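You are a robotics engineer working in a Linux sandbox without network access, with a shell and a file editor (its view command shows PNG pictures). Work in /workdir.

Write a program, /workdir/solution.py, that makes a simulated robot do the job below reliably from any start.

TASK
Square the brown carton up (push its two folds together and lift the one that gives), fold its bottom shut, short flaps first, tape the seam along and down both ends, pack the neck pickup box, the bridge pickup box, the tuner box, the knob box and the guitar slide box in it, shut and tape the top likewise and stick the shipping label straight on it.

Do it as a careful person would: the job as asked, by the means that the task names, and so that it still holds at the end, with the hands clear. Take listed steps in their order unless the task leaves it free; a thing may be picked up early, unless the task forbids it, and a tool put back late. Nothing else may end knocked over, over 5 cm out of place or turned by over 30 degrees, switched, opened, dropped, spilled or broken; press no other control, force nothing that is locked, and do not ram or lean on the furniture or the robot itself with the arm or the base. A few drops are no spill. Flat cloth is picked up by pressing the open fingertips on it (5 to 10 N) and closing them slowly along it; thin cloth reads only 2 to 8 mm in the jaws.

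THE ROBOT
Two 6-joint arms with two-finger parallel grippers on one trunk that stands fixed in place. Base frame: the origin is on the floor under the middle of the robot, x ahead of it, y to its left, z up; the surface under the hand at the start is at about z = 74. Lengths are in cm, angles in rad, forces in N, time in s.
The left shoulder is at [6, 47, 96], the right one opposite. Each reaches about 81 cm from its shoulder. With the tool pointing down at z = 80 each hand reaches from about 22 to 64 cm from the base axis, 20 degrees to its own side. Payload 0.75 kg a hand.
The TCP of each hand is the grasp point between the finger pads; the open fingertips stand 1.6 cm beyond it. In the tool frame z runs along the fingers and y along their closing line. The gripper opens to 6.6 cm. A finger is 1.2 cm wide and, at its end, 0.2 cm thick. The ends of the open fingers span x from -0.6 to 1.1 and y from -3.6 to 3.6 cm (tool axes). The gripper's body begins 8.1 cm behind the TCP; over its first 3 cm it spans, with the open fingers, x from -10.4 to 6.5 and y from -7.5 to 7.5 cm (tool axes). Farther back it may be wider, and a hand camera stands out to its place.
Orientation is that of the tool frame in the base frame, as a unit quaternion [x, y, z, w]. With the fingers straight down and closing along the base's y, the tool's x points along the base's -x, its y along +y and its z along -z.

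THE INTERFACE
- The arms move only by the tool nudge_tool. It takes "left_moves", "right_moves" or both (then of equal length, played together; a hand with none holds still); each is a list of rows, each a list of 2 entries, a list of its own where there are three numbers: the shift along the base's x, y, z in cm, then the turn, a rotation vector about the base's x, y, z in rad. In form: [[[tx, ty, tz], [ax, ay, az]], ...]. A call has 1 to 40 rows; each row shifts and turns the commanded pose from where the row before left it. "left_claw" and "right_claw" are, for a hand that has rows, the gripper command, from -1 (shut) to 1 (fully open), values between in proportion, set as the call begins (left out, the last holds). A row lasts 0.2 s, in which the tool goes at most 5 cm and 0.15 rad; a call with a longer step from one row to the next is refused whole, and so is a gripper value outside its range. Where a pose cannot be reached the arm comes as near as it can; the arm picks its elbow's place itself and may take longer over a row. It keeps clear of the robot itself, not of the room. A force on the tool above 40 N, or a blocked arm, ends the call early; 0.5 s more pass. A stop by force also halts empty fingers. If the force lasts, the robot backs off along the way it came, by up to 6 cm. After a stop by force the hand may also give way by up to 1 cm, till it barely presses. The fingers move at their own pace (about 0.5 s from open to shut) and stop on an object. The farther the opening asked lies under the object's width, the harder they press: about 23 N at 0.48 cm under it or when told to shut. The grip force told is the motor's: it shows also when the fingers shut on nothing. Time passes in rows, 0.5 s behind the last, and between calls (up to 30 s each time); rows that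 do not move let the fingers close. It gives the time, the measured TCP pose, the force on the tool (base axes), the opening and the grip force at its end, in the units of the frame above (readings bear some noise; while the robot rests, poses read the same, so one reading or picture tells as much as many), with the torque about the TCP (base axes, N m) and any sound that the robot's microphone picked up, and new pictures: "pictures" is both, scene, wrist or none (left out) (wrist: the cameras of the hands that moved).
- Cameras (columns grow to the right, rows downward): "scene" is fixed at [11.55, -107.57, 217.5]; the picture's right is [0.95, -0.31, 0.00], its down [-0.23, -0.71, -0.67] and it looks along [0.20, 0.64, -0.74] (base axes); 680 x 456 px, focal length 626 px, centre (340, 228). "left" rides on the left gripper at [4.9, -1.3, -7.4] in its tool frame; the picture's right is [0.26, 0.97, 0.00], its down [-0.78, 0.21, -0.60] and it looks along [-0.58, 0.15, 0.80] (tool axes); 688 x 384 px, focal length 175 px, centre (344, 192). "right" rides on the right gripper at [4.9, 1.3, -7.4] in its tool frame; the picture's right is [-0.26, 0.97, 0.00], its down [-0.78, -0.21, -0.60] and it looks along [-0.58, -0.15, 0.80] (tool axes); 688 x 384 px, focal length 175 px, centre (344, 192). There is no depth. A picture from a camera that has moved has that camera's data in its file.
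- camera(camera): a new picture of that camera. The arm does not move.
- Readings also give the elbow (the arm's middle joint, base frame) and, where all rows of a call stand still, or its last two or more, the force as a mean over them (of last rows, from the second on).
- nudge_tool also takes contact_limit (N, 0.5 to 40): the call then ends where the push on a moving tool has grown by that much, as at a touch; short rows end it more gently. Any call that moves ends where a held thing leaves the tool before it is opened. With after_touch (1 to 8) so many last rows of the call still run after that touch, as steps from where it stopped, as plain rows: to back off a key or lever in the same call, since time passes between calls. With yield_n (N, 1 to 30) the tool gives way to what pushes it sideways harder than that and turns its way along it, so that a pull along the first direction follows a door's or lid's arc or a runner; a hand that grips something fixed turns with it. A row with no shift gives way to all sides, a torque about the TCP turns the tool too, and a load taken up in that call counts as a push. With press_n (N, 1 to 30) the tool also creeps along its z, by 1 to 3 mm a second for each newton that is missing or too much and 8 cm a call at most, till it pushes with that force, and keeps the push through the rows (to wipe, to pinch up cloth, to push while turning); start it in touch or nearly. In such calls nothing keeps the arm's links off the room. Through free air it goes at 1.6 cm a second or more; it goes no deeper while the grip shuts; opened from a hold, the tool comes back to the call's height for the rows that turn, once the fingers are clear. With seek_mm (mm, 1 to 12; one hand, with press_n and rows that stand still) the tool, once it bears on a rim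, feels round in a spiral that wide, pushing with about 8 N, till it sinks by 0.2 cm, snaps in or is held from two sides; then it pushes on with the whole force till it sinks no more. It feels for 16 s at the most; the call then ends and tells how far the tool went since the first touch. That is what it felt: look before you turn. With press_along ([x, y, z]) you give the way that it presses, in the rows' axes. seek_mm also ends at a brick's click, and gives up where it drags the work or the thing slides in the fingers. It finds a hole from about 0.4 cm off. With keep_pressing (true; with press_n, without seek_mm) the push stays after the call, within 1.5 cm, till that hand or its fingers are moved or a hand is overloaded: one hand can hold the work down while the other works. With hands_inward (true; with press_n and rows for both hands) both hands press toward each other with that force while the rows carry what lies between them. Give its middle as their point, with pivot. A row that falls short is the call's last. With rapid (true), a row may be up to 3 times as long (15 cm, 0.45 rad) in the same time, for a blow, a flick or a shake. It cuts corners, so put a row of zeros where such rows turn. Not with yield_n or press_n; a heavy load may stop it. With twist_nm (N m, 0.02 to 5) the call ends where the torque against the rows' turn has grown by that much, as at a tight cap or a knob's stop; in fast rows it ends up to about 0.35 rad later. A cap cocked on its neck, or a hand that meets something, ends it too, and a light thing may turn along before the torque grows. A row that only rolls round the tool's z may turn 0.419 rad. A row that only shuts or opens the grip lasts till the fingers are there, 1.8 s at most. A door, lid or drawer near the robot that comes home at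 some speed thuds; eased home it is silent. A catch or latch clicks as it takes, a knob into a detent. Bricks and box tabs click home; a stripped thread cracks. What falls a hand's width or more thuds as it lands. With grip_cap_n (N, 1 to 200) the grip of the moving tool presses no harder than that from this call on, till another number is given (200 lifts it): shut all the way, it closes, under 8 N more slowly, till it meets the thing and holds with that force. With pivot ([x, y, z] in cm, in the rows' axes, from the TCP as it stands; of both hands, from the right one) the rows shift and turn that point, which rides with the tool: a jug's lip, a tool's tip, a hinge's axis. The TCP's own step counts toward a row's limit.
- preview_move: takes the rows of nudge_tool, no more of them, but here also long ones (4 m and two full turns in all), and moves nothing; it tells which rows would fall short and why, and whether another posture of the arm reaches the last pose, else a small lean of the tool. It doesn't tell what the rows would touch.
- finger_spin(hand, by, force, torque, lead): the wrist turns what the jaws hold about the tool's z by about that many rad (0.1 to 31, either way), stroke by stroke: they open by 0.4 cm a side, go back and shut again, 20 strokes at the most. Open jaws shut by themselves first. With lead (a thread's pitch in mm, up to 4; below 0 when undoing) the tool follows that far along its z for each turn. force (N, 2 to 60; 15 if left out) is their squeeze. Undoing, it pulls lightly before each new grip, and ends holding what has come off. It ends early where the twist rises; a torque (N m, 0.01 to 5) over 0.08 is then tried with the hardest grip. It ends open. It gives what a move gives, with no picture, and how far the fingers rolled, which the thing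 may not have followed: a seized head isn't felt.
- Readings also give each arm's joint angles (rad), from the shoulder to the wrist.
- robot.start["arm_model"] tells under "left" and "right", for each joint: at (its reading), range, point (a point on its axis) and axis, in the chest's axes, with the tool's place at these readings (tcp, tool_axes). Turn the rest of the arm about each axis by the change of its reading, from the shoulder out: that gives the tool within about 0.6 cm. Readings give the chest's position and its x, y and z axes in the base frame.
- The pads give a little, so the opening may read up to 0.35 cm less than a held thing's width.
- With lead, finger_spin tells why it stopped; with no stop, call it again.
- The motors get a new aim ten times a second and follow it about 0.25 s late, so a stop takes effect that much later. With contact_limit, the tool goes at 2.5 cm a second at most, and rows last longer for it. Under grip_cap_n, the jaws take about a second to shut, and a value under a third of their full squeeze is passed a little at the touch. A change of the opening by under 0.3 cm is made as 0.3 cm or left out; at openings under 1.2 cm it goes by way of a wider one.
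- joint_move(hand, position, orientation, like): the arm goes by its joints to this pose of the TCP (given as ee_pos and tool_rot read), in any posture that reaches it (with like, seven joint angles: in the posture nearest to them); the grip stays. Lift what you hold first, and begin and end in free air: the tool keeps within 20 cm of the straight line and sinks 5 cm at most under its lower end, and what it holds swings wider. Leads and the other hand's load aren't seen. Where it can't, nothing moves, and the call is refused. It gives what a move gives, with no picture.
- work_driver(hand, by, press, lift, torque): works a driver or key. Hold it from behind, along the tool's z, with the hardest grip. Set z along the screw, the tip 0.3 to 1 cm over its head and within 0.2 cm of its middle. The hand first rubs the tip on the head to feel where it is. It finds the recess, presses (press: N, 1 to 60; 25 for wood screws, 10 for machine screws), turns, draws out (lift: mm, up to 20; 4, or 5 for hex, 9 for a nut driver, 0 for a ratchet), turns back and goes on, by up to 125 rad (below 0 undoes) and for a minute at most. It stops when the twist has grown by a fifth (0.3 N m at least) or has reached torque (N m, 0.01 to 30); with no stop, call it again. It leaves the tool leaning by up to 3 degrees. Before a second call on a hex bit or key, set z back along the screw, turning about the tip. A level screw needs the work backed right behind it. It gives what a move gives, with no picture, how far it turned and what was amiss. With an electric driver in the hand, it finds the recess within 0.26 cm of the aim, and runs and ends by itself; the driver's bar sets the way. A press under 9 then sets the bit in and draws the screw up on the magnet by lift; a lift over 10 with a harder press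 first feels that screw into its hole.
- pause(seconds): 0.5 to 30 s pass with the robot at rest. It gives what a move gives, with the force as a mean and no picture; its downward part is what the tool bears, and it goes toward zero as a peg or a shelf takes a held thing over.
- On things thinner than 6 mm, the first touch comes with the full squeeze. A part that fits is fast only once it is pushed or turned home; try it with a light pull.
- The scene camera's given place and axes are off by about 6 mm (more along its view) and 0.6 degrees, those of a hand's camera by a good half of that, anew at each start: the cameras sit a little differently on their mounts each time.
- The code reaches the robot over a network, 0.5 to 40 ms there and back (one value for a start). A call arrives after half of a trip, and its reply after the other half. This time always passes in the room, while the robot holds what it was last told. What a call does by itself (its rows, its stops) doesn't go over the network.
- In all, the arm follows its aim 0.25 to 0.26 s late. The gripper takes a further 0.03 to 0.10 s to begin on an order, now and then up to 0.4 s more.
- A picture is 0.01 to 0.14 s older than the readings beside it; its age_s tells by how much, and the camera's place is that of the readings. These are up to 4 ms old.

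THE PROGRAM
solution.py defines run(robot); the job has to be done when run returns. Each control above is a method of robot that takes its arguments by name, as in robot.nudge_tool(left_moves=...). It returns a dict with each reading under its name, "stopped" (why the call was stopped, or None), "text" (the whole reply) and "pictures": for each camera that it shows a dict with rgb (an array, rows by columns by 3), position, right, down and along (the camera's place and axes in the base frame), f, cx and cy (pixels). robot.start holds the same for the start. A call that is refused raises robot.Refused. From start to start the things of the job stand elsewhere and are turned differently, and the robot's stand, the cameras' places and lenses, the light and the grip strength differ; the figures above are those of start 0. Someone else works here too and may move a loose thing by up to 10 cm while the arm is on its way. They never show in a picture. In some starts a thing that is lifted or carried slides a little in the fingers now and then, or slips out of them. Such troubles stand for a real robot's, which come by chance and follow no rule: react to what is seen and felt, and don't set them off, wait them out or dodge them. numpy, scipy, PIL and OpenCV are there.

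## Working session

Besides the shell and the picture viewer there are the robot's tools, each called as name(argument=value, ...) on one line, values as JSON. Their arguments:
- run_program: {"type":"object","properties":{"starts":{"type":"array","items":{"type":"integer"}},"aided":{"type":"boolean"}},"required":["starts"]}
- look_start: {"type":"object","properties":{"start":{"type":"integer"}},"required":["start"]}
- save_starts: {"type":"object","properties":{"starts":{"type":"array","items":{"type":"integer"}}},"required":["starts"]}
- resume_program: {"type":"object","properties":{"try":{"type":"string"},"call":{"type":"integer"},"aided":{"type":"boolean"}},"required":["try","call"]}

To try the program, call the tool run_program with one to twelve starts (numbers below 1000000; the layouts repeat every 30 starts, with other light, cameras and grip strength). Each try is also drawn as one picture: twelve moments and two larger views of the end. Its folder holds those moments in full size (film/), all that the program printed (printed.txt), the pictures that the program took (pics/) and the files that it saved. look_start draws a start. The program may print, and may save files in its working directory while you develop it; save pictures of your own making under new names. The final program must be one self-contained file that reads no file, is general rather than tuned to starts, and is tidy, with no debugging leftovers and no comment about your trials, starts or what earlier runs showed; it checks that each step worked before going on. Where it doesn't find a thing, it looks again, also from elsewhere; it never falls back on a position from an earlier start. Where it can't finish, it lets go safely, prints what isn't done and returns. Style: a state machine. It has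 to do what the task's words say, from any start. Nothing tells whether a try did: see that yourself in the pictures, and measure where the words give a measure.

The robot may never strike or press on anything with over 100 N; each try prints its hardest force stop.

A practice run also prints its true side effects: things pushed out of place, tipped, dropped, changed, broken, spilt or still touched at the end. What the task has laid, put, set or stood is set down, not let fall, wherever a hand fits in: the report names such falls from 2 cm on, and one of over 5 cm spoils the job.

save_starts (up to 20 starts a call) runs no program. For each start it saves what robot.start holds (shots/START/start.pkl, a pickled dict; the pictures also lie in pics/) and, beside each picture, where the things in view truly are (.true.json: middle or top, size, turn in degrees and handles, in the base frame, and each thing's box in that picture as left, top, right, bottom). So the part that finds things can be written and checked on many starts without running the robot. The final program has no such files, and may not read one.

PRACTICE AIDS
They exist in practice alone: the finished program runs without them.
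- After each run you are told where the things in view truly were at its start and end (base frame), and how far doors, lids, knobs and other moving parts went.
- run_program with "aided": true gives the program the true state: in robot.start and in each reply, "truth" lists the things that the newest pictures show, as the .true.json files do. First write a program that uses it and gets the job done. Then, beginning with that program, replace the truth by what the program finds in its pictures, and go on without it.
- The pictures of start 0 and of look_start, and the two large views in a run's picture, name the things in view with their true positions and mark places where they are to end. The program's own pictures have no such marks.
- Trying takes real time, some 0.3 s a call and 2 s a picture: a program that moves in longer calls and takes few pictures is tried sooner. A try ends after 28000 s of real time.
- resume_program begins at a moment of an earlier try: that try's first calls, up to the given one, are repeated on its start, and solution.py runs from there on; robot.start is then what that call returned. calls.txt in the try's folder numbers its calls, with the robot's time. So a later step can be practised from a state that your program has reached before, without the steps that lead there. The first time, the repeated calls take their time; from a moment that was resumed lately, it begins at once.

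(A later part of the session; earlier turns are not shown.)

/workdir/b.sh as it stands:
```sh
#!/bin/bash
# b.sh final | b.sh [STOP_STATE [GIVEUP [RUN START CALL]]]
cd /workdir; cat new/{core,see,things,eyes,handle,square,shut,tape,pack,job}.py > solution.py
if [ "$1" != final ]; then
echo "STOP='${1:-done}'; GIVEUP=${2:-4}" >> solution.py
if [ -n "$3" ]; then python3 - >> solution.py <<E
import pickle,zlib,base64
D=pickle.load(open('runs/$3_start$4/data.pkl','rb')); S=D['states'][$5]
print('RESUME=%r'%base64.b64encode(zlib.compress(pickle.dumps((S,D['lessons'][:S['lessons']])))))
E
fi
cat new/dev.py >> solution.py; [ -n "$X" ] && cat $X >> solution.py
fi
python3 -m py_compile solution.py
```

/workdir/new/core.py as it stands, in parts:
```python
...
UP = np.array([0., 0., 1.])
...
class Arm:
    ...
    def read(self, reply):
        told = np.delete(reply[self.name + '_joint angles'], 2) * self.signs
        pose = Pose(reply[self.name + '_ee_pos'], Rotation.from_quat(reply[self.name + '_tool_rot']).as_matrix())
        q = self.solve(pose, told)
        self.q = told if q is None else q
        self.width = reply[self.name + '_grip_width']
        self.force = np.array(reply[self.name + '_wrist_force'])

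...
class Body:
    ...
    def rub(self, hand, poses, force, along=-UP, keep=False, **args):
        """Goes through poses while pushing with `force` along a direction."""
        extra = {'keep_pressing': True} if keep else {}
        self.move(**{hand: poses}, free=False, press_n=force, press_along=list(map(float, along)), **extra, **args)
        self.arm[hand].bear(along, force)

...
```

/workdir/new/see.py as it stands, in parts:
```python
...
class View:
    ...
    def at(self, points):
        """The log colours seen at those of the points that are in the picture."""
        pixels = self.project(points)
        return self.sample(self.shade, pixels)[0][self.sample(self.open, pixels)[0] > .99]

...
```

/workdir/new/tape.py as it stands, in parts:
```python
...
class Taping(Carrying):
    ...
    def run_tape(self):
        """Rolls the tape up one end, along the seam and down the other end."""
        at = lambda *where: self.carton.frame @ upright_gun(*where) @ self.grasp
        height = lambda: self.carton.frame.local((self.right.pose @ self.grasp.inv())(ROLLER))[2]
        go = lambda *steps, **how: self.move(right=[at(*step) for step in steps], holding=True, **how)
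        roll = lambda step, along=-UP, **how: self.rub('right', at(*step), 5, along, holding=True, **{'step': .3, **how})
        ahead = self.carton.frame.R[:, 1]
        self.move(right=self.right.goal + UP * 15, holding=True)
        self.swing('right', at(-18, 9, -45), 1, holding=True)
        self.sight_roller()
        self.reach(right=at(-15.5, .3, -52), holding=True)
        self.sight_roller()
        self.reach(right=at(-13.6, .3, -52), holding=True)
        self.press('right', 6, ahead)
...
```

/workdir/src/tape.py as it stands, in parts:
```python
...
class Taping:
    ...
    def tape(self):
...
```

```bash
cd /workdir; cat new/things.py new/eyes.py new/handle.py
```

```text
# ---------------------------------------------------------------- the things

LONG, WIDE, DEEP, FLAP = 22.6, 16.6, 10.1, 8.0
ON_SKIRT, ON_BOTTOM = DEEP / 2 + FLAP + .05, DEEP / 2 + .2
LEFT_HALF, RIGHT_HALF, BOTH_HALVES = ((24, 0), (74, 68)), ((26, -76), (74, 0)), ((20, -30), (70, 45))


def level_pose(x, y, yaw, height=0.):
    return Pose((x, y, TABLE + height), Rz(yaw))


def figures_of(pose):
    return vec(pose.p[0], pose.p[1], pose.yaw)


def tube_faces(f):
    """The lying carton, by the (x, y, yaw) of its lowest wall and the angle of its walls."""
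    s, c = np.sin(np.radians(f[3])), np.cos(np.radians(f[3]))
    middle = Pose((8.15 * c, 0, 8.15 * s + .15 * c + .15), [[0, -1, 0], [0, 0, -1], [1, 0, 0]])
    return posed(carton_faces(f[3], (0,) * 4, (0,) * 4), level_pose(*f[:3]) @ middle)


class Thing:
    """Something that lies level on the table: how it looks, how it is searched for, and where it was last seen."""

    def __init__(self, name, faces, height, solids, colour, pattern, top, area, yaws, leeway):
        self.name, self.faces, self.height, self.solids = name, faces, height, solids
        self.search = colour, pattern, TABLE + top, area, np.arange(*yaws)
        self.spread, self.pose = (1.3, 1.3, leeway), None

    def shape(self, figures):
        return posed(self.faces, level_pose(*figures, self.height))

    def guesses(self, views):
        return likely_places(views, *self.search) + ([figures_of(self.pose)] if self.pose else [])

    def boxes(self):
        return [(self.pose @ Pose(middle), size) for middle, size in self.solids] if self.pose else []


class Item(Thing):
    """A box to pack. `berth` tells what it lies on, and the (y, lean) where it goes down and where it ends."""

    def __init__(self, name, colour, size, hand, berth):
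        super().__init__(name, block((0, 0, 0), size, colour), size[2] / 2, [((0, 0, 0), size)], colour, ringed(*size[:2]),
                         .7 * size[2], LEFT_HALF if hand == 'left' else RIGHT_HALF, (0, 180, 15), 22)
        self.size, self.hand, self.berth = size, hand, berth

    def guesses(self, views):
        guesses = super().guesses(views)
        return guesses + [g + (0, 0, 90) for g in guesses if self.size[0] - self.size[1] < 1]

    def corners(self, pose, n=2):
        return pose(grid(np.divide(self.size, -2), np.divide(self.size, 2), n))


def the_flat():
    return Thing('flat carton', posed(tube_faces((0, 0, 0, 2)), Pose(-TABLE * UP)), 0, [((8, 0, 0), (38, 26, 3))],
                 CARD, ringed(38, 26, 8), .6, BOTH_HALVES, (-140, -39, 5), 4)


def the_gun():
    faces = np.vstack([block((-8.95, -1.8, .1), (12.7, 2.1, 2.9), RED), drum(3.5, .72, 5.45, -2.35, 2.55, ORANGE),
                       face((3.5, .72, 2.6), (3.8, 0, 0), (0, 3.8, 0), RED, 1), drum(13.9, -5, 1.3, -2.35, 2.5, ORANGE, 8)])
    return Thing('tape gun', faces, 2.9, [((6.7, 0, 0), (17.4, 12.5, 5.8)), ((-9, -1.8, 0), (12.7, 2.4, 3.6))],
                 RED, [(-3, 0, 30, 14, -1), (-9, -1.8, 12, 3, .55), (3.5, .7, 6, 6, .45)], 5, RIGHT_HALF, (-180, 180, 10), 7)


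def the_label():
    faces = np.vstack([block((0, 2.6, -3.8), (12, 11.8, 7.4), BLACK), face((0, 0, 0), (3.8, 0, 0), (0, 5.7, 0), WHITE)])
    return Thing('shipping label', faces, 7.5, [((0, 2.6, -3.75), (12, 11.8, 7.5)), ((0, 0, -.5), (7.6, 11.4, 1))],
                 BLACK, [(0, 2.6, 17, 17, -.2), (0, 2.6, 12, 11.8, 1), (0, 0, 7.6, 11.4, -.8)], 7.5, ((35, 15), (74, 66)),
                 (-135, -44, 15), 14)


def the_items():
    return [Item('neck pickup box', BLUE, (8.5, 5, 3.6), 'left', (0, (-1, 6), (-3.5, 10))),
            Item('bridge pickup box', RED, (8.5, 5, 3.6), 'left', (0, (3.5, 0), (-1.5, 7))),
            Item('tuner box', GREEN, (9, 5.2, 3.4), 'left', (0, (5.3, -5), (4.8, -3))),
            Item('knob box', YELLOW, (5.5, 5, 2.6), 'left', (3.5, (4, 0), (4, 0))),
            Item('guitar slide box', BLACK, (7.2, 3, 3), 'right', (3.6, (-2, 0), (-2, 0)))]


class Carton:
    """The upright carton: its level frame (y along its length), its walls' angle, and the flaps above and below."""

    def __init__(self, frame, upper, lower):
        self.frame, self.angle, self.upper, self.lower = frame, 90., vec(*upper), vec(*lower)

    @property
    def on_skirt(self):
        return self.lower.max() < 45

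    def figures(self):
        return np.r_[figures_of(self.frame), self.frame.p[2], self.angle, self.upper, self.lower]

    def spread(self, loose, flaps):
        """How far the figures may be off: the place by `loose` cm, the upper flaps by `flaps` degrees."""
        return np.r_[loose, loose, 3.5 * loose, .1, 2.5 * self.on_skirt, np.broadcast_to(flaps, 4), [3 * self.on_skirt] * 4]

    @staticmethod
    def shape(f):
        return posed(carton_faces(f[4], f[5:9], f[9:13]), Pose((f[0], f[1], f[3]), Rz(f[2])))

    def adopt(self, f):
        self.frame, self.angle, self.upper = Pose((f[0], f[1], self.frame.p[2]), Rz(f[2])), f[4], f[5:9].copy()


def hand_points(width):
    """Points on the outside of a hand, in the tool frame."""
    fingers = [(.25 + x * (.6 + 2.4 * t), s * (width / 2 + .2 + 3.4 * t), 1.6 - 9.7 * t)
               for t in np.linspace(0, 1, 14) for x in (-1, 0, 1) for s in (-1, 1)]
    return np.vstack([fingers, grid((-2.5, -7.5, -11), (2.5, 7.5, -8.1), 5), grid((-10.4, -2.5, -14), (7, 2.5, -8), 5)])


def clearance(points, boxes):
    """The least distance of the points from any of the boxes (frame, size)."""
    outs = [np.abs(frame.local(points)) - np.divide(size, 2) for frame, size in boxes]
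    return min([(np.linalg.norm(np.maximum(out, 0), axis=1) + np.minimum(out.max(1), 0)).min() for out in outs], default=99.)


REST = {'left': place((36, 36, 102), tool(-25, 10)), 'right': place((34, -62, 100), tool(-28, 10))}
VANTAGES = [{'left': REST['left'], 'right': place((38, -24, 102), tool(25, 10))},
            {'left': place((48, 22, 98), tool(-30, 15)), 'right': place((46, -50, 98), tool(0, 15))},
            {'left': place((44, 58, 98), tool(15, 15)), 'right': place((44, -10, 100), tool(45, 15))}]


class Eyes(Body):
    """The robot with its cameras, and what it has seen."""

    def __init__(self, robot):
        super().__init__(robot)
        self.errors, self.tints = Errors(self.arm), {}
        self.flat, self.gun, self.label, self.items, self.carton = the_flat(), the_gun(), the_label(), the_items(), None

    def look(self, *cameras, loaded=()):
        """New views, with the arms left out of them. A `loaded` hand bears on something, which bends its arm."""
        views = []
        for camera in cameras or CAMERAS:
            view = View(self.robot.camera(camera=camera)['pictures'][camera], camera, self.arm)
            view.site, view.unrest = self.errors.site(view), 3.5 if camera in loaded else 1
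            view.error = self.errors.predict([view])[0]
            for arm in self.arm.values():
                for piece in arm.pieces() if arm is not view.arm else ():
                    view.hide(piece)
            if camera not in self.tints:
                self.tints[camera] = view.table_tint()
            view.balance(self.tints[camera])
            views.append(view)
        return views

    def best_fit(self, shape, guesses, spread, views):
        """The best of the fits from several guesses, or None where none of them is borne out."""
        fits = [Fit(shape, guess, spread, views, self.errors) for guess in guesses]
        return max((fit for fit in fits if fit.merit > 3 and fit.quality > .36), key=lambda fit: fit.merit, default=None)

    def learn(self, fit):
        """Corrects the arms and cameras by a clear sighting."""
        if fit.quality > .48:
            self.errors.learn(fit.views, *fit.lesson())
        for view in fit.views:
            view.error = self.errors.predict([view])[0]

    def pick_out(self, thing, views):
        """Finds a thing anywhere in the views; gives its pose, or None."""
        fit = self.best_fit(thing.shape, thing.guesses(views), thing.spread, views)
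        if fit:
            self.learn(fit)
            thing.pose = level_pose(*fit.figures, thing.height)
            return thing.pose

    def spot(self, thing, *cameras):
        """Where a thing is now, seen from where the hands are."""
        if not self.pick_out(thing, self.look(*cameras)):
            raise Failed('the %s is not to be seen' % thing.name)
        return thing.pose

    def rest(self, *hands):
        """Takes hands up and out of the way."""
        hands = hands or HANDS
        for h in hands:
            if self.arm[h].aim[4] < 0:
                self.swing(h, REST[h], 1)
        self.travel(95, **{h: REST[h] for h in hands})

    def find(self, thing, *hands):
        """Looks for a thing from where the hands are, then from other places with the free `hands`."""
        for vantage in [None] + VANTAGES:
            if vantage:
                self.travel(95, **{h: vantage[h] for h in hands})
            if self.pick_out(thing, self.look('scene', *hands)):
                return thing.pose
        raise Failed('the %s is not to be found' % thing.name)

    def close_on(self, thing, hover, *hands):
        """Has the hands `hover` at a thing, and again if it turns out to have moved; gives its pose."""
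        for _ in range(4):
            expected = thing.pose
            hover(expected)
            shift, turn = self.spot(thing, 'scene', *hands).gap(expected)
            if shift < 1.5 and abs(wrap(np.degrees(turn), 180)) < 10:
                return thing.pose
        raise Failed('the %s keeps moving' % thing.name)

    def see_tube(self, *angles, loaded=()):
        """The angle of the lying carton's walls, looked for near the given ones."""
        fit = self.best_fit(tube_faces, [np.r_[figures_of(self.flat.pose), a] for a in angles], (1, 1, 3, 9), self.look(loaded=loaded))
        if not fit:
            raise Failed('the carton is not lying as it should')
        self.learn(fit)
        self.flat.pose = level_pose(*fit.figures[:3])
        return fit.figures[3]

    def see_carton(self, *cameras, flaps=None, loaded=(), survey=False):
        """The frame of the upright carton, whose upper `flaps` are about as given. A `survey` tries all their angles."""
        carton, views = self.carton, self.look(*cameras, loaded=loaded)
        if flaps is not None:
            carton.upper = vec(*flaps)
        guess, spread = carton.figures(), carton.spread(1.3, 9)
        fit = self.best_fit(carton.shape, [guess], spread, views)
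        if not fit or fit.quality < .5:
            places = likely_places(views, CARD, ringed(WIDE, LONG), carton.frame.p[2] + 3, BOTH_HALVES, np.arange(-60, 61, 15), 2)
            places += [guess[:3] + (0, 0, turn) for turn in (-20, -10, 0, 10, 20)]
            fit = self.best_fit(carton.shape, [np.r_[p, guess[3:]] for p in places], carton.spread(2, 14), views)
        if fit and (survey or fit.quality < .5):
            fit = self.best_fit(carton.shape, [self.scan_flaps(fit)], carton.spread(.5, 5), views)
        if not fit:
            raise Failed('the carton is not to be seen')
        self.learn(fit)
        carton.adopt(fit.figures)
        return carton.frame

    def scan_flaps(self, fit):
        """The figures of a fit, with each upper flap at the angle that the views bear out best."""
        fit.apply()
        figures = fit.figures.copy()
        for k in (7, 8, 5, 6):
            def merit(angle):
                evidence, count = support(Carton.shape(np.r_[figures[:k], angle, figures[k + 1:]]), fit.views, 3)
                return evidence - .45 * count - 4 * (angle != figures[k])
            figures[k] = max([figures[k], *range(-60, 96, 7)], key=merit)
        return figures

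    def obstacles(self, *others):
        """The boxes that hold everything on the table but the `others`."""
        boxes = [box for thing in [self.flat, self.gun, self.label] + self.items if thing not in others for box in thing.boxes()]
        return boxes + ([(self.carton.frame, (29, 33, 22))] if self.carton else [])


# ---------------------------------------------------------------- moving the gun and the boxes

PARK = Pose((52, -64, TABLE + 2.9), Rz(-50))
PITCH = 8


def gun_hold(tilt, roll=0):
    """The hand on the handle of the lying gun, in the gun's frame."""
    return Pose((-4.7, -1.78, -.5), tool(0, tilt, roll))


class Handling(Eyes):
    """Picks things up and sets them down. `load` is how to set down what the hands hold."""
    load = grasp = None

    def take_gun(self, tilts, roll, bound_for):
        """Grips the gun with that one of the `tilts` which leaves the arm freest here and where the gun is bound for."""
        def ease(tilt):
            holds = [pose @ gun_hold(tilt, roll) + UP * z for pose in (self.gun.pose, bound_for) for z in (0, 10)]
            return min(.3, *[min(self.right.margin(p), self.right.solve(p)[4]) if self.right.solve(p) is not None else -1 for p in holds])

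        def hover(pose):
            self.grasp = gun_hold(max(tilts, key=ease), roll)
            self.travel(87, right=pose @ self.grasp + UP * 4.5, right_claw=claw(5.4))
        self.find(self.gun, 'right')
        hold = self.close_on(self.gun, hover, 'right') @ self.grasp
        self.reach(right=[hold + UP * 3.5, hold], step=1)
        self.clamp('right', 1.5, 3, self.gun.name)
        self.load = lambda: self.lay_gun(PARK)
        self.move(right=[hold + UP * 2, hold + UP * 7], step=1.5, holding=True)

    def lay_gun(self, spot):
        hold = spot @ self.grasp
        self.travel(84, right=hold + UP * 2, holding=True)
        self.press('right', 5, rows=16)
        self.grip(right=5.4)
        self.load, self.gun.pose = None, spot
        self.move(right=self.right.goal + UP * 7)

    def move_gun(self, spot):
        self.take_gun((35, 28, 42, 20, 50, 12), 0, spot)
        self.lay_gun(spot)
        shift, turn = self.spot(self.gun, 'scene', 'right').gap(spot)
        self.rest('right')
        if shift > 3 or turn > .25:
            raise Failed('the tape gun is not where it should lie')

    def plan_grasp(self, item):
        """The plainest grasp of a box that is in reach and clear of the rest: the tool pose in the box's frame."""
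        arm, (length, width, height), obstacles = self.arm[item.hand], item.size, self.obstacles(item)
        points, out = hand_points(min(6.6, width + 2)), heading(item.pose.p - arm.shoulder)
        least, best = np.inf, None
        for turn, along, pitch, lean in product((0, 180), np.linspace(-1, 1, 5) * (length / 2 - 1.9), (8, 2, 14, -4, 20, 32, 45), range(-24, 25, 6)):
            twist = abs(wrap(item.pose.yaw + turn - out))
            cost = twist / 60 + along ** 2 / 2 + ((pitch - PITCH) / 6) ** 2 + (lean / 8) ** 2
            if twist > 115 or cost > least:
                continue
            grasp = Pose(R=Rz(turn)) @ Pose((along, 0, height / 2 - .1 - abs(lean) / 40 - abs(pitch - PITCH) / 50), Rx(lean) @ tool(0, pitch))
            hold = item.pose @ grasp
            if min(arm.margin(hold), arm.margin(hold + UP * 4), arm.margin(back_off(hold, 8))) < .08:
                continue
            cost += 30 * max(0, 1.4 - clearance(np.vstack([back_off(hold, by)(points) for by in (0, 2, 4)]), obstacles)) ** 2
            if cost < least:
                least, best = cost, grasp
        if not best:
            raise Failed('the %s is out of reach' % item.name)
        return best

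    def pick(self, item):
        """Takes a box off the table."""
        hand, width = item.hand, item.size[1]

        def hover(pose):
            self.grasp = self.plan_grasp(item)
            self.travel(87, **{hand: back_off(pose @ self.grasp, 8), hand + '_claw': claw(width + 2)})
            self.reach(**{hand: back_off(pose @ self.grasp, 4.2)}, step=1.5)
            self.grasp = pose @ self.grasp
        self.find(item, hand)
        self.close_on(item, hover, hand)
        hold = item.pose @ self.plan_grasp(item)
        if hold.gap(self.grasp)[1] > .3:
            self.move(**{hand: [back_off(self.arm[hand].goal, 2), back_off(hold, 6)]})
        self.reach(**{hand: back_off(hold, 3.5)}, step=1.5)
        self.move(**{hand: hold}, step=1)
        self.clamp(hand, width - .7, width + .7, item.name)
        self.grasp, origin = item.pose.inv() @ hold, item.pose
        self.load = lambda: self.set_down(item, origin)
        self.move(**{hand: [hold + UP * 1.5, back_off(hold, 6)]}, holding=True)

    def set_down(self, item, spot):
        hand, end = item.hand, spot @ self.grasp
        self.travel(86 if spot.gap(item.pose)[0] < 20 else 90, **{hand: end + UP * 4}, holding=True)
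        self.move(**{hand: end + UP * .8}, holding=True)
        self.press(hand, 5, rows=6)
        self.grip(**{hand: item.size[1] + 1.6})
        self.load, item.pose = None, spot
        self.move(**{hand: [back_off(end, 4), back_off(end, 6) + UP * 5]})

    def free_spot(self, item, inner):
        """The nearest free spot for the held box that is in easy reach and `inner` cm or more to its hand's side."""
        arm, side, obstacles = self.arm[item.hand], SIDE[item.hand], self.obstacles(item)
        points, view = hand_points(min(6.6, item.size[1] + 2)), self.look('scene')[0]
        least, best = np.inf, None
        for x, y, turn in grid((36, inner, -60), (60, 56, 60), 13):
            p = vec(x, y * side, item.pose.p[2])
            spot = Pose(p, Rz(heading(p - arm.shoulder) + turn + 180 * (abs(heading(self.grasp.R[:, 0])) < 90)))
            cost = np.linalg.norm(p - item.pose.p) / 10 + (turn / 40) ** 2 + max(0, np.linalg.norm((p - arm.shoulder)[:2]) - 53)
            if cost > least or (item.corners(spot)[:, 1] * side).min() < inner or arm.margin(spot @ self.grasp + UP * 4) < .08:
                continue
            swept = np.vstack([back_off(spot @ self.grasp, by)(points) for by in (0, 4)])
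            cost += 10 * max(0, 3 - clearance(item.corners(spot, 4), obstacles)) + 30 * max(0, 1.4 - clearance(swept, obstacles))
            cost += (view.at(item.corners(spot, 4) * (1, 1, 0) + TABLE * UP).mean(1) < -1.1).sum() / 4
            if cost < least:
                least, best = cost, spot
        if not best:
            raise Failed('there is no room for the %s' % item.name)
        return best

    def move_aside(self, item, inner):
        self.pick(item)
        self.set_down(item, self.free_spot(item, inner))
        self.spot(item, 'scene', item.hand)
        self.rest(item.hand)
```

```bash
cd /workdir; cat new/square.py new/pack.py new/job.py new/dev.py; cat mock.py v.sh l.sh
```

```text
# ---------------------------------------------------------------- squaring the carton and standing it up

BENCH, MIDDLE = level_pose(50.5, 2, -90), level_pose(42, 0, 0)
FLAT_MIDDLE = Pose((8, 0, 0))
OUTER = {'left': vec(.25, 3.3, 1.6), 'right': vec(.25, -3.3, 1.6)}


def on_fold(hand, out, v, w):
    """The open hand with its outer fingertip `out` cm beside a fold of the flat carton, in the frame of its middle."""
    return place((-SIDE[hand] * (19 + out), v, w), tool(20, 24, -105) if hand == 'left' else tool(155, 20, 100), OUTER[hand])


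def pinch(hand, bend=0., back=0.):
    """A hand on an upper short flap of the upright carton, bent inward by `bend` degrees."""
    s = SIDE[hand]
    return Pose((2.5, s * 11.15, 4.7), Rx(s * bend)) @ Pose((0, 0, 5.6 + back), tool(0, -14))


class Squaring(Handling):
    def fold_points(self, v):
        """What the hands sweep when they take the flat carton by its folds, `v` cm off their middles."""
        middle = self.flat.pose @ FLAT_MIDDLE
        return np.vstack([(middle @ on_fold(h, 1.8, v, w))(hand_points(6.6)) for h in HANDS for w in (0, 3)])

    def fold_place(self):
        """Where along the folds the hands have most room."""
        obstacles = self.obstacles(self.flat)
        return max((0, -1.5, 1.5, -3, 3, -4.5, -6), key=lambda v: min(1.5, clearance(self.fold_points(v), obstacles)) - abs(v) / 8)

    def carry_flat(self):
        """Pushes the two folds together and carries the flat carton between them to the bench."""
        v = self.fold_place()
        at = lambda hand, frame, out, w: frame @ on_fold(hand, out, v, w)
        hover = lambda pose: self.travel(86, **{h: at(h, pose @ FLAT_MIDDLE, 1.8, 2) for h in HANDS}, left_claw=1, right_claw=1)
        now, want = self.close_on(self.flat, hover, *HANDS) @ FLAT_MIDDLE, BENCH @ FLAT_MIDDLE
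        self.move(**{h: at(h, now, 1.5, 1.3) for h in HANDS})
        floor = {h: self.feel(h, OUTER[h]) for h in HANDS}
        if max(floor.values()) > 1.8:
            raise Failed('something lies beside the folds')
        both = lambda frames, out, w: {h: [at(h, f, out, floor[h] + w) for f in frames] for h in HANDS}
        self.rub('left', at('left', now, .2, floor['left']), 5, step=.4, keep=True)
        self.move(right=at('right', now, 1.5, floor['right'] + .35))
        self.move(right=at('right', now, -1, floor['right'] + .35), step=.5, free=False)
        self.move(left=at('left', now, -.5, floor['left'] + .2), step=.4, free=False)
        half = Pose((now.p[0], (now.p[1] + want.p[1]) / 2, TABLE), now.R)
        self.move(**both([now] + [half.toward(want, t) for t in np.linspace(0, 1, 5)], -.7, 1.75), step=.9, free=False)
        self.move(**both([want], -.35, .7), step=.5, free=False)
        self.flat.pose = BENCH
        self.move(**{h: [at(h, want, 2, floor[h] + 1), at(h, want, 2, 4)] for h in HANDS}, step=1)
        self.spot(self.flat)

    def pin_flat(self, height):
        """Slips the left fingertips between the layers, `height` cm over the table, and pins the lower layer down."""
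        pin = lambda pose, v, w: place(pose(2.5, v, w), tool(pose.yaw + 90, 48, 90))
        anchor = lambda pose: place(pose(6, 3, 2.8), tool(48, 32))
        hover = lambda pose: self.travel(84, left=pin(pose, -14.6, 2), right=anchor(pose), left_claw=-1, right_claw=-1)
        flat = self.close_on(self.flat, hover, *HANDS)
        self.press('right', 10, keep=True)
        self.move(left=pin(flat, -14.4, 1.2))
        floor = self.feel('left')
        self.reach(left=pin(flat, -14, floor + height), tolerance=.12)
        self.move(left=pin(flat, -11.8, floor + height), step=.3, free=False)
        self.press('left', 6, unit(flat.R[:, 1] - UP))
        self.press('left', 12, keep=True, rows=8)
        self.move(right=self.right.goal + UP * 4)

    def lift_fold(self):
        """Lifts the free fold and leads it over and back, until the walls stay square; gives whether it gave."""
        flat = self.flat.pose
        along, fingers = flat.R[:, 0], lambda tilt: tool(flat.yaw + 160, tilt, 105)
        beside = lambda w: place(flat(28.8, -3, w), fingers(20), OUTER['right'])
        self.travel(80, right=beside(1.5), right_claw=1)
        floor = self.feel('right', OUTER['right'])

        def arc(angle):
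            t = min(1, angle / 45)
            return place(flat(vec(11, -3, floor) + Ry(-angle) @ vec(15.5 - 2 * t, 0, -.15 * t)),
                         fingers(np.interp(angle, (0, 30, 90, 150), (20, 50, 50, 32))), OUTER['right'])
        self.move(right=beside(floor + .3))
        self.move(right=arc(0) + UP * .2 - along * .3, step=.5, free=False)
        self.move(right=[arc(a) for a in (5, 10, 15, 20, 30)], step=.7, free=False)
        try:
            gave = self.see_tube(28, 15, 3, loaded=HANDS) > 18
        except Failed:
            gave = False
        if not gave:
            self.move(right=[arc(a) for a in (20, 10, 3)] + [beside(floor + 1)], step=.7)
        angle, far = 30, 135
        for _ in range(5 * gave):
            self.move(right=[arc(a) for a in np.linspace(angle, far, 9)], step=1.3, free=False, wait=15)
            self.move(right=[arc(a) for a in np.linspace(far, 68, 8)], step=.9, free=False)
            angle, rest = 68, self.see_tube(88, 78, loaded=['left'])
            if rest > 88:
                break
        back = flat.R[:, 1] * -4
        self.move(left=[self.left.goal + UP * .4, self.left.goal + UP * .6 + back], step=.6)
        self.move(right=self.right.goal + along * 4, left=self.left.goal + UP * 5)
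        return gave

    def stand_up(self):
        """Takes the lying carton by two short flaps and stands it on the other end's flaps."""
        def lying():
            angle = np.radians(self.see_tube(90))
            return Pose(self.flat.pose(8.15 * np.cos(angle), 0, 8.3), Rz(self.flat.pose.yaw + 90) @ Ry(-90))
        both = lambda *frames, **how: {h: [f @ pinch(h, **how) for f in frames] for h in HANDS}
        self.travel(92, **{h: p[0] for h, p in both(lying(), back=6).items()}, left_claw=claw(5), right_claw=claw(5))
        start, end = lying(), MIDDLE + UP * ON_SKIRT
        self.reach(**both(start, back=5), step=1.2)
        self.reach(**both(start), step=1.2)
        self.grip(left=0, right=0, wait=6)
        a, b = (frame + UP * (TABLE + 17 - frame.p[2]) for frame in (start, end))
        self.move(**both(a), step=1.2)
        self.move(**{h: [(a.toward(b, t) - UP * 2 * t ** 3) @ pinch(h, -25 * t ** 3) for t in np.linspace(0, 1, 10)[1:]] for h in HANDS},
                  step=1.5, turn=.08)
        self.move(**both(end, bend=-25), step=.6, free=False)
        self.flat.pose, self.carton = None, Carton(end, (-6, -6, 0, 0), (0, 0, 0, 0))
        loose = {h: end @ Pose(pinch(h, -3).p, pinch(h, -25).R) for h in HANDS}
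        self.move(**loose, step=.8, left_claw=1, right_claw=1)
        self.move(**{h: p + UP * 5.5 for h, p in loose.items()}, step=1.2)
        self.see_carton()


# ---------------------------------------------------------------- packing and labelling

FLOOR = -4.5
FINAL = level_pose(42, 10, 20)
LABEL_X = -3.6


def nip(y, z, lean):
    """The left hand with its fingers closing upright, pointing along +y and `lean` degrees down."""
    return place((0, y, z), tool(90, 90 - lean, 90))


class Packing(Taping):
    def pack(self, item):
        hand, (under, down, end), (_, width, height) = item.hand, item.berth, item.size
        self.pick(item)
        if self.grasp.R[2, 2] > -np.cos(np.radians(28)):
            self.set_down(item, self.free_spot(item, 20))
            self.pick(item)

        def at(y, lean, up):
            return self.carton.frame @ Pose((1, y, FLOOR + under + height - .1 + up), Rx(-SIDE[hand] * lean) @ tool(0, PITCH))
        above = at(SIDE[hand] * 3.5, 4, 15.5 - under)
        self.travel(93.5, **{hand: above}, holding=True)
        self.see_carton('scene', hand)
        self.reach(**{hand: [at(*down, 8 - under), at(*down, 4.5 - under / 2)]}, holding=True)
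        self.move(**{hand: [at(*down, 1), at(*end, 1)]}, step=.6, free=False, holding=True)
        self.press(hand, 5, rows=6)
        self.grip(**{hand: width + .8})
        self.load = item.pose = None
        self.move(**{hand: [at(*end, 2.5), at(end[0] * .6, end[1], 8 - under), above]}, step=1.5)

    def peel_label(self):
        hover = lambda pose: (self.swing('left', pose @ nip(-9, 6, 25), -1, left_claw=claw(3)), self.reach(left=pose @ nip(-8, .5, 12)))
        self.find(self.label, 'right')
        label = self.close_on(self.label, hover, 'left')
        self.reach(left=[label @ nip(-7, 0, 12), label @ nip(-4.1, 0, 12)], step=.8)
        self.grip(left=0, wait=6)
        self.move(left=label @ nip(-5.5, .5, 12), step=.4, free=False)
        self.move(left=label @ nip(-9, 2, 12), step=.6, free=False)
        self.move(left=label @ nip(-13, 7, 12), step=1, free=False)

    def stick_label(self):
        box = self.see_carton('scene', 'right')

        def arc(angle):
            a = np.radians(angle)
            return box @ Pose((LABEL_X, 0, 5.2), Rz(180)) @ nip(5.7 - 9.85 * np.cos(a), 9.85 * np.sin(a), 22)
        dab = lambda x, y, z=5.4: box @ place((LABEL_X + x, y, z), tool(75, 40))
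        self.move(left=self.left.goal + UP * 4)
        self.sweep('left', self.left.aim, self.left.joints(arc(38) + UP * 3, vec(0, 0, 0, 1, -1, 1)))
        self.reach(left=arc(38) + UP)
        box = self.see_carton('scene', 'left')
        self.reach(left=arc(38) + UP)
        self.move(left=[arc(a) for a in (30, 18, 10, 4)], step=.6)
        self.travel(92, right=dab(0, -3, 7), right_claw=-1)
        self.press('right', 8, keep=True)
        self.move(left=arc(4) + UP * .5, left_claw=claw(1.2), wait=3)
        self.move(left=arc(4) + UP * .6 + box.R[:, 1] * 4, step=.6)
        self.move(left=self.left.goal + box.R @ vec(0, 8, 6))
        self.rub('right', dab(0, 5), 6, step=.5)
        for x in (-2.4, 2.4):
            self.move(right=[self.right.goal + UP * 1.2, dab(x, -4.8, 6.4)])
            self.press('right', 6, rows=6)
            self.rub('right', dab(x, 5), 6, step=.7)
        self.move(right=[dab(0, 4, 8), dab(0, -10, 14)])


# ---------------------------------------------------------------- the state machine

class Job(Packing):
    """Each state does one step, checks it and gives the next state; a step that fails is let go of and tried again."""
    STATES = ('survey', 'park_gun', 'clear_bench', 'bring_to_bench', 'square_up', 'stand_carton', 'fold_bottom', 'tape_bottom',
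              'turn_over', 'open_top', 'pack_boxes', 'fold_top', 'tape_top', 'put_label', 'return_gun', 'done')
    TRIES = 4

    def __init__(self, robot):
        super().__init__(robot)
        self.state, self.failures, self.gun_home = self.STATES[0], Counter(), None

    def work(self):
        while self.state != 'done':
            try:
                self.state = getattr(self, self.state)() or self.STATES[self.STATES.index(self.state) + 1]
            except (Failed, self.robot.Refused) as why:
                print('%s: %s' % (self.state, why))
                self.failures[self.state] += 1
                self.let_go(why)
                if self.failures[self.state] == self.TRIES:
                    print('Not done:', ', '.join(self.STATES[self.STATES.index(self.state):-1]))
                    return

    def let_go(self, why):
        """Sets down what is held, and takes the hands up and away."""
        load, self.load = self.load, None
        for arm in self.arm.values():
            arm.reset()
        steps = [load] if load and not isinstance(why, Slipped) else []
        steps.append(lambda: self.grip(**{h: min(6.6, arm.width + 1.5) for h, arm in self.arm.items()}))
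        steps += [lambda h=h: self.move(**{h: back_off(self.arm[h].goal, 5)}, step=1) for h in HANDS]
        for step in steps + [lambda h=h: self.rest(h) for h in HANDS]:
            with suppress(Failed, self.robot.Refused):
                step()

    def survey(self):
        self.travel(95, **VANTAGES[0], left_claw=1, right_claw=1)
        views = self.look('right')
        self.rest('right')
        views += self.look('scene', 'left')
        for thing in [self.flat, self.gun, self.label] + self.items:
            if not self.pick_out(thing, views):
                self.find(thing, *HANDS)
        self.gun_home = self.gun.pose

    def park_gun(self):
        self.move_gun(PARK)

    def clear_bench(self):
        for item in self.items:
            inner = {'left': 19, 'right': 30.5}[item.hand]
            if (item.corners(item.pose)[:, 1] * SIDE[item.hand]).min() < inner:
                self.move_aside(item, inner + 5)
            elif clearance(self.fold_points(self.fold_place()), item.boxes()) < .6:
                self.move_aside(item, max(inner + 5, abs(item.pose.p[1]) + 3))

    def bring_to_bench(self):
        shift, turn = self.find(self.flat, *HANDS).gap(BENCH)
        if shift > 2 or turn > .09:
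            self.carry_flat()
        shift, turn = self.flat.pose.gap(BENCH)
        if shift > 2.5 or turn > .11:
            raise Failed('the flat carton did not come to the bench')

    def square_up(self):
        if self.failures['square_up'] and self.see_tube(3, 45, 75, 90) > 80:
            return
        self.pin_flat((.52, .4, .65)[self.failures['square_up'] % 3])
        if not self.lift_fold():
            raise Failed('the fold did not give')

    def stand_carton(self):
        self.stand_up()

    def fold_bottom(self):
        self.fold_shorts(107)
        self.fold_longs(3.6)
        self.check_folded()

    def check_folded(self):
        if self.carton.upper[:2].min() < 72 or self.carton.upper[2:].min() < 30:
            raise Failed('the flaps are not folded in')

    def tape_bottom(self):
        if self.see_carton().gap(STATION + UP * (self.carton.frame.p[2] - TABLE))[0] > 3.5:
            self.shift(STATION)
        self.tape_seam()
        if self.carton.upper[2:].min() < 80:
            raise Failed('the tape does not hold the flaps')

    def turn_over(self):
        self.flip(MIDDLE + (-1, 0, 0))

    def open_top(self):
        self.splay()

    def pack_boxes(self):
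        for item in self.items:
            if item.pose:
                other = HANDS[item.hand == 'left']
                if self.arm[other].goal.gap(REST[other])[0] > 5:
                    self.rest(other)
                self.pack(item)
        self.rest('right')

    def fold_top(self):
        self.gather()
        self.fold_shorts(103)
        self.fold_longs(3.9)
        self.check_folded()

    def tape_top(self):
        self.tape_bottom()

    def put_label(self):
        if self.see_carton().gap(FINAL + UP * ON_BOTTOM)[0] > 3.5:
            self.shift(FINAL)
            self.rest('right')
        self.peel_label()
        self.stick_label()
        self.rest()

    def return_gun(self):
        self.move_gun(self.gun_home)


def run(robot):
    Job(robot).work()

# ======== dev harness: logs only
import builtins,pickle,traceback,time,base64,zlib,sys
MOCK=globals().get('MOCK',False); STOP=globals().get('STOP','done'); RESUME=globals().get('RESUME')
np.set_printoptions(precision=1,suppress=True,linewidth=200,legacy='1.25')
_LOG=open('log.txt','w'); _TR=open('trace.txt','w'); REC=[]; LESSONS=[]; STATES={}; TRUTH={}; FRESH={}
def log(*a): builtins.print(*a,file=_LOG); _LOG.flush(); trace(*a)
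def trace(*a): builtins.print(*a,file=_TR); _TR.flush()
def print(*a): builtins.print(*a); log('!!!',*a)
def caller(n=2):
    fs=[f for f in traceback.extract_stack() if 'solution' in f.filename and f.lineno<DEVLINE and f.name not in SKIP]
    return '>'.join(f'{f.name}:{f.lineno}' for f in fs[-n:])
SKIP={'work','run','nudge','move','reach','travel','swing','sweep','grip','press','rub','feel','clamp','look','<lambda>','best_fit','learn','pick_out','spot','see_carton','see_tube','<listcomp>'}
DEVLINE=sys._getframe().f_lineno
PARTS={'front bottom flap':((0,-5.05,-8.15),(-1,0,0)),'front top flap':((0,5.05,-8.15),(1,0,0)),'back bottom flap':((0,-5.05,8.15),(1,0,0)),'back top flap':((0,5.05,8.15),(-1,0,0)),
 'right bottom flap':((11.15,-4.7,0),(0,0,-1)),'right top flap':((11.15,4.7,0),(0,0,1)),'left bottom flap':((-11.15,-4.7,0),(0,0,1)),'left top flap':((-11.15,4.7,0),(0,0,-1)),
 'right wall':((11.15,0,0),(0,-1,0)),'left wall':((-11.15,0,0),(0,-1,0)),'back wall':((0,0,8.15),(0,-1,0))}
def true_box(T):
    wl=[T['brown carton '+n]['now'] if n!='back wall' else 180-T['brown carton '+n]['now'] for n in ('right wall','left wall','back wall') if 'brown carton '+n in T]
    if not wl: return None
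    th=wl[0]; s,c=np.sin(np.radians(th)),np.cos(np.radians(th)); M=np.array([[1,0,c],[0,1,0],[0,0,s]]); A=[];B=[];a=[];bb=[]
    for n,(p,ax) in PARTS.items():
        t=T.get('brown carton '+n)
        if t: A.append(M@p+(0,0,.15*c*(1 if n.split()[0] in('left','back') else -1)));B.append(t['centre' if 'wall' in n else 'pivot']);a.append(M@ax);bb.append(t['axis'])
    if len(A)<3: return None
    A,B,a,bb=(np.array(x,float) for x in (A,B,a,bb))
    R=Rotation.align_vectors(np.vstack([B-B.mean(0),bb*8]),np.vstack([A-A.mean(0),a*8]))[0].as_matrix(); K=Pose(B.mean(0)-R@A.mean(0),R)
    v=R[:,1]; end='top' if v[2]>0 else 'bottom'; names=('left','right','back','front') if end=='top' else ('left','right','front','back')
    fl=' '.join('%.0f'%T[k]['now'] if (k:='brown carton %s %s flap'%(n,end)) in T else '?' for n in names)
    tilt=np.degrees(np.arccos(min(1,np.abs(R[2]).max())))
    return K,th,'%s y%.1f t%.0f w%.0f [%s]'%(K.p,wrap(heading(R[:,0])+90,180),tilt,th,fl)
class Spy:
    def __init__(s,robot): s.r=robot; s.start=robot.start; s.Refused=robot.Refused; s.n=0; s.pic=2; s.job=None; s.note(robot.start)
    def note(s,o):
        for t in o.get('truth') or []: TRUTH[t['name']]=FRESH[t['name']]=t
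    def __getattr__(s,name):
        def call(**k):
            s.n+=1
            if name!='camera': FRESH.clear()
            o=getattr(s.r,name)(**k); s.note(o)
            if not MOCK: REC.append((name,{a:b for a,b in o.items() if a not in('pictures','arm_model')},{c:{a:b for a,b in p.items() if a!='rgb'} for c,p in (o.get('pictures') or {}).items()} if name=='camera' else None,caller()))
            if name=='camera': s.pic+=1; return o
            extra=[l for l in o.get('text','').split('\n') if l and not l.startswith(('left_','right_','time_s','chest','left joints','right joints','truth','stopped','picture','stops so'))]
            if o.get('stopped'): log('STOP',s.n,caller(),o['stopped'][:110])
            if extra: log('  TXT',s.n,caller(1),str(extra)[:200])
            b=s.job
            if b:
                b.take(o); F=b.carton.frame if b.carton else Pose(); hs=[h for h in HANDS if h+'_moves' in k or k.get('hand')==h]; tb=true_box(FRESH)
                trace(s.n,'%.0f'%o['time_s'],caller(),'P%d'%k['press_n'] if 'press_n' in k else '',*['%s%s>%s F%s w%.1f'%(h[0],F.local(b.arm[h].pose(TIP)),b.arm[h].goal(TIP)-b.arm[h].pose(TIP),b.arm[h].force.round().astype(int),b.arm[h].width) for h in hs],tb[2] if tb else '')
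            return o
        return call
_bf=Eyes.best_fit
def best_fit(b,shape,guesses,spread,views):
    t0=time.process_time(); fits=[Fit(shape,g,spread,views,b.errors) for g in guesses]; own=getattr(shape,'__self__',None)
    _F=globals()['Fit']; it=iter(fits); globals()['Fit']=lambda *a,**k:next(it)
    try: fit=_bf(b,shape,guesses,spread,views)
    finally: globals()['Fit']=_F
    f=fit or max(fits,key=lambda f:f.merit,default=None); head='%s #%d p%d %s'%(caller(1),b.robot.n,b.robot.pic,''.join(v.camera[0] for v in views))
    if not f: log('see',head,'no guess'); return fit
    x=f.figures; tb=true_box(FRESH); head+=' %sq%.2f/%d m%.0f z%.0f'%('' if fit else 'REJECT ',f.quality,f.count,f.merit,f.z@f.z)
    if isinstance(own,Thing) and own is not b.flat:
        t=FRESH.get('red tape gun' if own is b.gun else own.name)
        log('see',head,own.name[:6],x,'d%s %.0f t%.0f z%.1f'%(x[:2]-t['centre'][:2],wrap(x[2]-t['yaw'],180),t['tilt'],t['centre'][2]-TABLE-own.height) if t else '')
    elif len(x)<5:
        P=tb and tb[0](-8.15*np.cos(np.radians(tb[1])),0,-8.15*np.sin(np.radians(tb[1])))
        log('see',head,'tube',x,'d%s %.1f true w%.0f z%.1f'%(x[:2]-P[:2],wrap(x[2]-heading(tb[0].R[:,0])),tb[1],P[2]-TABLE) if tb else '')
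    else:
        c=x[-13:]; log('see',head,*(['gun',x[:6]] if len(x)>13 else []),'box',c[:3],'w%.0f'%c[4],c[5:9].round().astype(int),*(['d%s %.1f'%(c[:2]-tb[0].p[:2],wrap(c[2]-heading(tb[0].R[:,0])-90,180)),'| true',tb[2][tb[2].index(' t')+1:],'z%.1f'%(tb[0].p[2]-c[3])] if tb else []))
    if globals().get('ONFIT'): ONFIT(b,f,head)
    return fit
Eyes.best_fit=best_fit
_learn=Errors.learn
class Site:
    def __init__(s,site,unrest): s.site,s.unrest=site,unrest
def learn(e,views,H,g): LESSONS.append(([(v.site,v.unrest) for v in views],H,g)); _learn(e,views,H,g)
Errors.learn=learn
def plain(x): return {k:((v.p,v.R) if isinstance(v,Pose) else v) for k,v in x.items()}
def snapshot(b):
    P=lambda p:p and (p.p,p.R)
    return dict(state=b.state,lessons=len(LESSONS),tints=dict(b.tints),poses=[P(t.pose) for t in [b.flat,b.gun,b.label]+b.items],home=P(b.gun_home),
      carton=b.carton and (P(b.carton.frame),b.carton.upper.copy(),b.carton.lower.copy()),arms={h:(a.aim,a.sent,a.side) for h,a in b.arm.items()},call=b.robot.n)
def restore(b,S,L):
    P=lambda p:p and Pose(*p)
    for sites,H,g in L: b.errors.learn([Site(*x) for x in sites],H,g)
    b.state,b.tints,b.gun_home=S['state'],S['tints'],P(S['home']); b.robot.n=S['call']
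    for t,p in zip([b.flat,b.gun,b.label]+b.items,S['poses']): t.pose=P(p)
    if S['carton']: b.carton=Carton(P(S['carton'][0]),*S['carton'][1:])
    for h,x in S['arms'].items(): b.arm[h].aim,b.arm[h].sent,b.arm[h].side=x
class Halt(BaseException): pass
def staged(name):
    inner=getattr(Job,name)
    def state(b):
        if b.state!=name: return inner(b)
        STATES[b.robot.n]=snapshot(b); log('=====',name,'call',b.robot.n,'t',b.reply['time_s'],'cpu %.0f'%time.process_time())
        if name==STOP: raise Halt
        try: return inner(b)
        except Failed as e:
            if not MOCK and not globals().get('REPLAY'):
                for c in CAMERAS: b.robot.camera(camera=c)
                tb=true_box(FRESH); log('   at failure p%d'%b.robot.pic,tb and tb[2],[f'{f.name}:{f.lineno}' for f in traceback.extract_tb(e.__traceback__)][1:])
            elif globals().get('REPLAY'):
                for c in CAMERAS: b.robot.camera(camera=c)
            if sum(b.failures.values())>=globals().get('GIVEUP',4): log('!!! giving up:',e); raise Halt
            raise
    setattr(Job,name,state)
for _n in Job.STATES[:-1]: staged(_n)
def run(robot):
    spy=Spy(robot); b=Job(spy); spy.job=b
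    if RESUME: restore(b,*pickle.loads(zlib.decompress(base64.b64decode(RESUME))))
    if globals().get('SETUP'): SETUP(b)
    try: b.work()
    except Halt: pass
    except Exception: log('CRASH',traceback.format_exc()); builtins.print('CRASH',traceback.format_exc()[-400:])
    finally:
        log('END',b.state,b.reply['time_s'],'cpu %.0f'%time.process_time(),dict(b.failures)); builtins.print('END',b.state,dict(b.failures))
        if not MOCK and not globals().get('REPLAY'): pickle.dump(dict(rec=REC,lessons=LESSONS,states=STATES,start={k:v for k,v in robot.start.items()},resume=RESUME),open('data.pkl','wb'))
"""kinematic stand-in for the robot: catches python errors and unreachable poses"""
import sys,os,pickle,runpy,numpy as np,json,copy
from scipy.spatial.transform import Rotation as Rot
s=int(sys.argv[1]) if len(sys.argv)>1 else 0
st=pickle.load(open(f'/workdir/shots/{s}/start.pkl','rb'))
from tab import things
if len(sys.argv)>2: st['right_ee_pos']=[35,-15,92]
os.chdir('/workdir'); TR=things(s); TR.setdefault('red tape gun',dict(name='red tape gun',centre=[50,-22,76.9],yaw=0,size=[30.7,12.5,5.8],handles=[[40,-24,76]])); TR=list(TR.values())
os.makedirs(f'/tmp/mock{s}',exist_ok=True); os.chdir(f'/tmp/mock{s}')
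sys.path.insert(0,'/workdir'); import geo,kin
for h in ('left','right'):
    e=os.environ.get(h[0].upper()+'Q')
    if e:
        A=geo.Arm(h); q=np.array(eval(e)); P=A.forward(q); st[h+'_ee_pos']=P.p.tolist(); st[h+'_tool_rot']=Rot.from_matrix(P.R).as_quat().tolist(); st[h+'_joint angles']=np.insert(q*A.signs,2,0).tolist()
G=runpy.run_path('/workdir/solution.py',init_globals={'MOCK':True})
W=set()
def warn(n,h,k,*a):
    if (n,h,k) not in W: W.add((n,h,k)); import traceback; print('mock:',k,h,[f'{f.name}:{f.lineno}' for f in traceback.extract_stack() if 'solution' in f.filename and f.lineno<N['DEVLINE'] and f.name not in N['SKIP']][-2:],*a)
N=G['run'].__globals__
class FakeFit:
    def __init__(s,shape,guess,spread,views,errors): s.figures=np.array(guess,float); s.quality=.45; s.merit=9; s.count=99; s.z=np.zeros(1); s.views=[]; shape(s.figures)
    def apply(s): pass
def guesses(t,views):
    if t.pose: return [N['figures_of'](t.pose)]
    if t.name=='flat carton': K=N['true_box']({x['name']:x for x in TR})[0]; p=K(-8.15,0,0); return [(p[0],p[1],N['heading'](K.R[:,0]))]
    x=[x for x in TR if x['name'].endswith(t.name)][0]; return [(*x['centre'][:2],x['yaw'])]
N['Fit']=FakeFit; N['Thing'].guesses=N['Item'].guesses=guesses; N['likely_places']=lambda *a,**k:[]; N['Eyes'].scan_flaps=lambda b,f:f.figures
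_sc=N['Eyes'].see_carton
def see_carton(b,*c,flaps=None,**k):
    if flaps is not None: b.carton.upper=np.array(flaps,float)
    if flaps==(88,88,49,49) and 'OFF' in os.environ: b.carton.frame=b.carton.frame@N['Pose'](eval(os.environ['OFF'])[:2]+(0,),N['Rz'](eval(os.environ['OFF'])[2]))
    return b.carton.frame
N['Eyes'].see_carton=see_carton; N['Eyes'].see_tube=lambda b,*a,**k:max(a)+1
N['Body'].clamp=lambda b,h,lo,hi,w:b.grip(**{h:(lo+hi)/2})
if 'HOOK' in os.environ: exec(open(os.environ['HOOK']).read())
class R:
    class Refused(Exception): pass
    def __init__(s):
        s.o=dict(st); s.o['truth']=TR; s.start=dict(s.o); s.n=0; s.q={}
    def nudge_tool(s,**k):
        n=0; seq={h:[geo.Pose(s.o[h+'_ee_pos'],Rot.from_quat(s.o[h+'_tool_rot']).as_matrix())] for h in ('left','right')}
        for h in ('left','right'):
            if h+'_claw' in k: s.o[h+'_grip_width']=(k[h+'_claw']+1)*3.3
            if h+'_moves' not in k: continue
            p=np.array(s.o[h+'_ee_pos']);M=Rot.from_quat(s.o[h+'_tool_rot']); n=len(k[h+'_moves']); assert 0<n<=40
            for t,a in k[h+'_moves']:
                assert np.linalg.norm(t)<=5 and np.linalg.norm(a)<=.15,('row',h,t,a)
                p=p+t;M=Rot.from_rotvec(a)*M
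                P=geo.Pose(p,M.as_matrix()); seq[h].append(P); A=geo.Arm(h); w=s.o[h+'_grip_width']; q0=s.q.get(h,np.delete(s.o[h+'_joint angles'],2)*A.signs); q=A.joints(P,q0)
                if q is None: warn(s.n,h,'reach',p); continue
                s.q[h]=q
                if min((q-A.LOW).min(),(A.HIGH-q).min())<.08 or q[2]<.42: warn(s.n,h,'limit',p,q)
                if abs(q-q0).max()>.45: warn(s.n,h,'fast joint',p,q)
                if geo.plat(P,w,16,83)<1.5: warn(s.n,h,'platform',p,geo.plat(P,w,16,83))
            s.o[h+'_ee_pos']=p.tolist();s.o[h+'_tool_rot']=M.as_quat().tolist()
            A=G['Arm'](h);P=G['Pose'](p,M.as_matrix());q=A.joints(P,np.delete(s.o[h+'_joint angles'],2)*A.signs)
            q=s.q.get(h)
            if q is not None: s.o[h+'_joint angles']=np.insert(q*A.signs,2,0).tolist()
        d=min(kin.dist(*[kin.cloud(h,seq[h][min(i,len(seq[h])-1)],s.o[h+'_grip_width']) for h in seq]) for i in range(0,n+1,2))
        if d<3: warn(s.n,'both','arms',round(d,1))
        s.n+=1;s.o['time_s']+=.5+.2*n; s.o['text']='';s.o['stopped']=None
        return dict(s.o)
    def joint_move(s,hand,position,orientation,like):
        s.o[hand+'_ee_pos']=position; s.o[hand+'_tool_rot']=orientation; s.o[hand+'_joint angles']=like; s.q[hand]=np.delete(like,2)*geo.Arm(hand).signs; s.n+=1; s.o['time_s']+=4
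        return dict(s.o)
    def camera(s,camera): return dict(pictures={camera:st['pictures'][camera]},truth=TR,text='')
    def preview_move(s,**k): return dict(text='')
    def pause(s,seconds): return dict(s.o)
r=R();G['run'](r);os.system('grep -A12 CRASH log.txt; grep giving log.txt');print('mock ok',r.n,'calls',round(r.o['time_s']),'s')
#!/bin/bash
# v.sh RUN START [from-regex] [n]
cut -c1-230 /workdir/runs/$1_start$2/log.txt | grep -v 'stops so' | sed -n "/${3:-=====}/,\$p" | head -${4:-60} | sed 's/ bbf=9.//; s/ fbf=9.//; s/ v \[[-0. ]*1\. *\]//; s/  */ /g; s/\[ /[/g; s/\(\.[0-9][0-9]\)[0-9]*/\1/g'
#!/bin/bash
/workdir/last.sh 230 | sed 's/ bbf=9.//; s/ bw=9.//; s/ fbf=9.//; s/ lbf=9.//; s/ lw=[89].//; s/ rbf=9.//; s/ rw=[89].//; s/ v \[[-0. ]*1\. *\]//; s/  */ /g; s/\[ /[/g'
```

```bash
cd /workdir; python3 - <<'E'
p='new/tape.py'; s=open(p).read()
s=s.replace("roll = lambda step, along=-UP, **how: self.rub('right', at(*step), 5, along, holding=True, **{'step': .3, **how})","roll = lambda where, along=-UP, **how: self.rub('right', at(*where), 5, along, holding=True, **{'step': .3, **how})")
open(p,'w').write(s)
E
./b.sh && time python3 mock.py 0
```

```text
mock: arms both ['square_up:1684', 'lift_fold:1256'] 2.6
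mock: arms both ['square_up:1684', 'lift_fold:1257'] 2.6
mock: fast joint right ['shift:1429', 'close_in:1412'] [ 59.1 -25.7  91. ] [ 0.4  0.4  1.8 -0.2 -0.  -0.5]
mock: fast joint right ['shift:1429', 'close_in:1412'] [ 55.8 -28.   85.4] [ 0.4  0.4  1.9  0.3  0.  -1.1]
mock: limit right ['tape_bottom:1701', 'shift:1432'] [ 47.9 -24.   84.3] [ 0.1  1.   1.2 -2.1 -1.8  0.9]
mock: limit right ['tape_bottom:1701', 'shift:1433'] [ 48.6 -24.4  83.7] [ 0.1  1.   1.1 -2.1 -1.8  0.9]
mock: limit right ['shift:1435', 'open_out:1421'] [ 49.1 -24.8  83.6] [ 0.1  1.   1.1 -2.1 -1.8  0.9]
tape_top: the right hand cannot reach [ 52. -29.  93.]
mock: limit right ['let_go:1649'] [ 52.2 -27.   83.2] [ 0.1  1.1  1.  -2.1 -1.8  0.9]
mock: limit right ['let_go:1649'] [ 53.1 -27.9  83.5] [ 0.1  1.1  0.9 -2.1 -1.8  0.9]
mock: limit right ['shift:1429', 'close_in:1413'] [ 51.2 -28.1  83.1] [ 0.1  1.2  0.9  1.   1.9 -2.2]
mock: limit right ['shift:1429', 'close_in:1415'] [ 50.4 -27.4  81.9] [ 0.1  1.2  0.9  1.   1.9 -2.2]
mock: limit right ['shift:1429', 'close_in:1415'] [ 50.4 -27.4  81.9] [ 0.1  1.2  0.9  1.   1.9 -2.2]
END done {'tape_top': 1}
mock ok 486 calls 1021 s
real	0m11.566s
user	0m11.590s
sys	0m0.146s
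```

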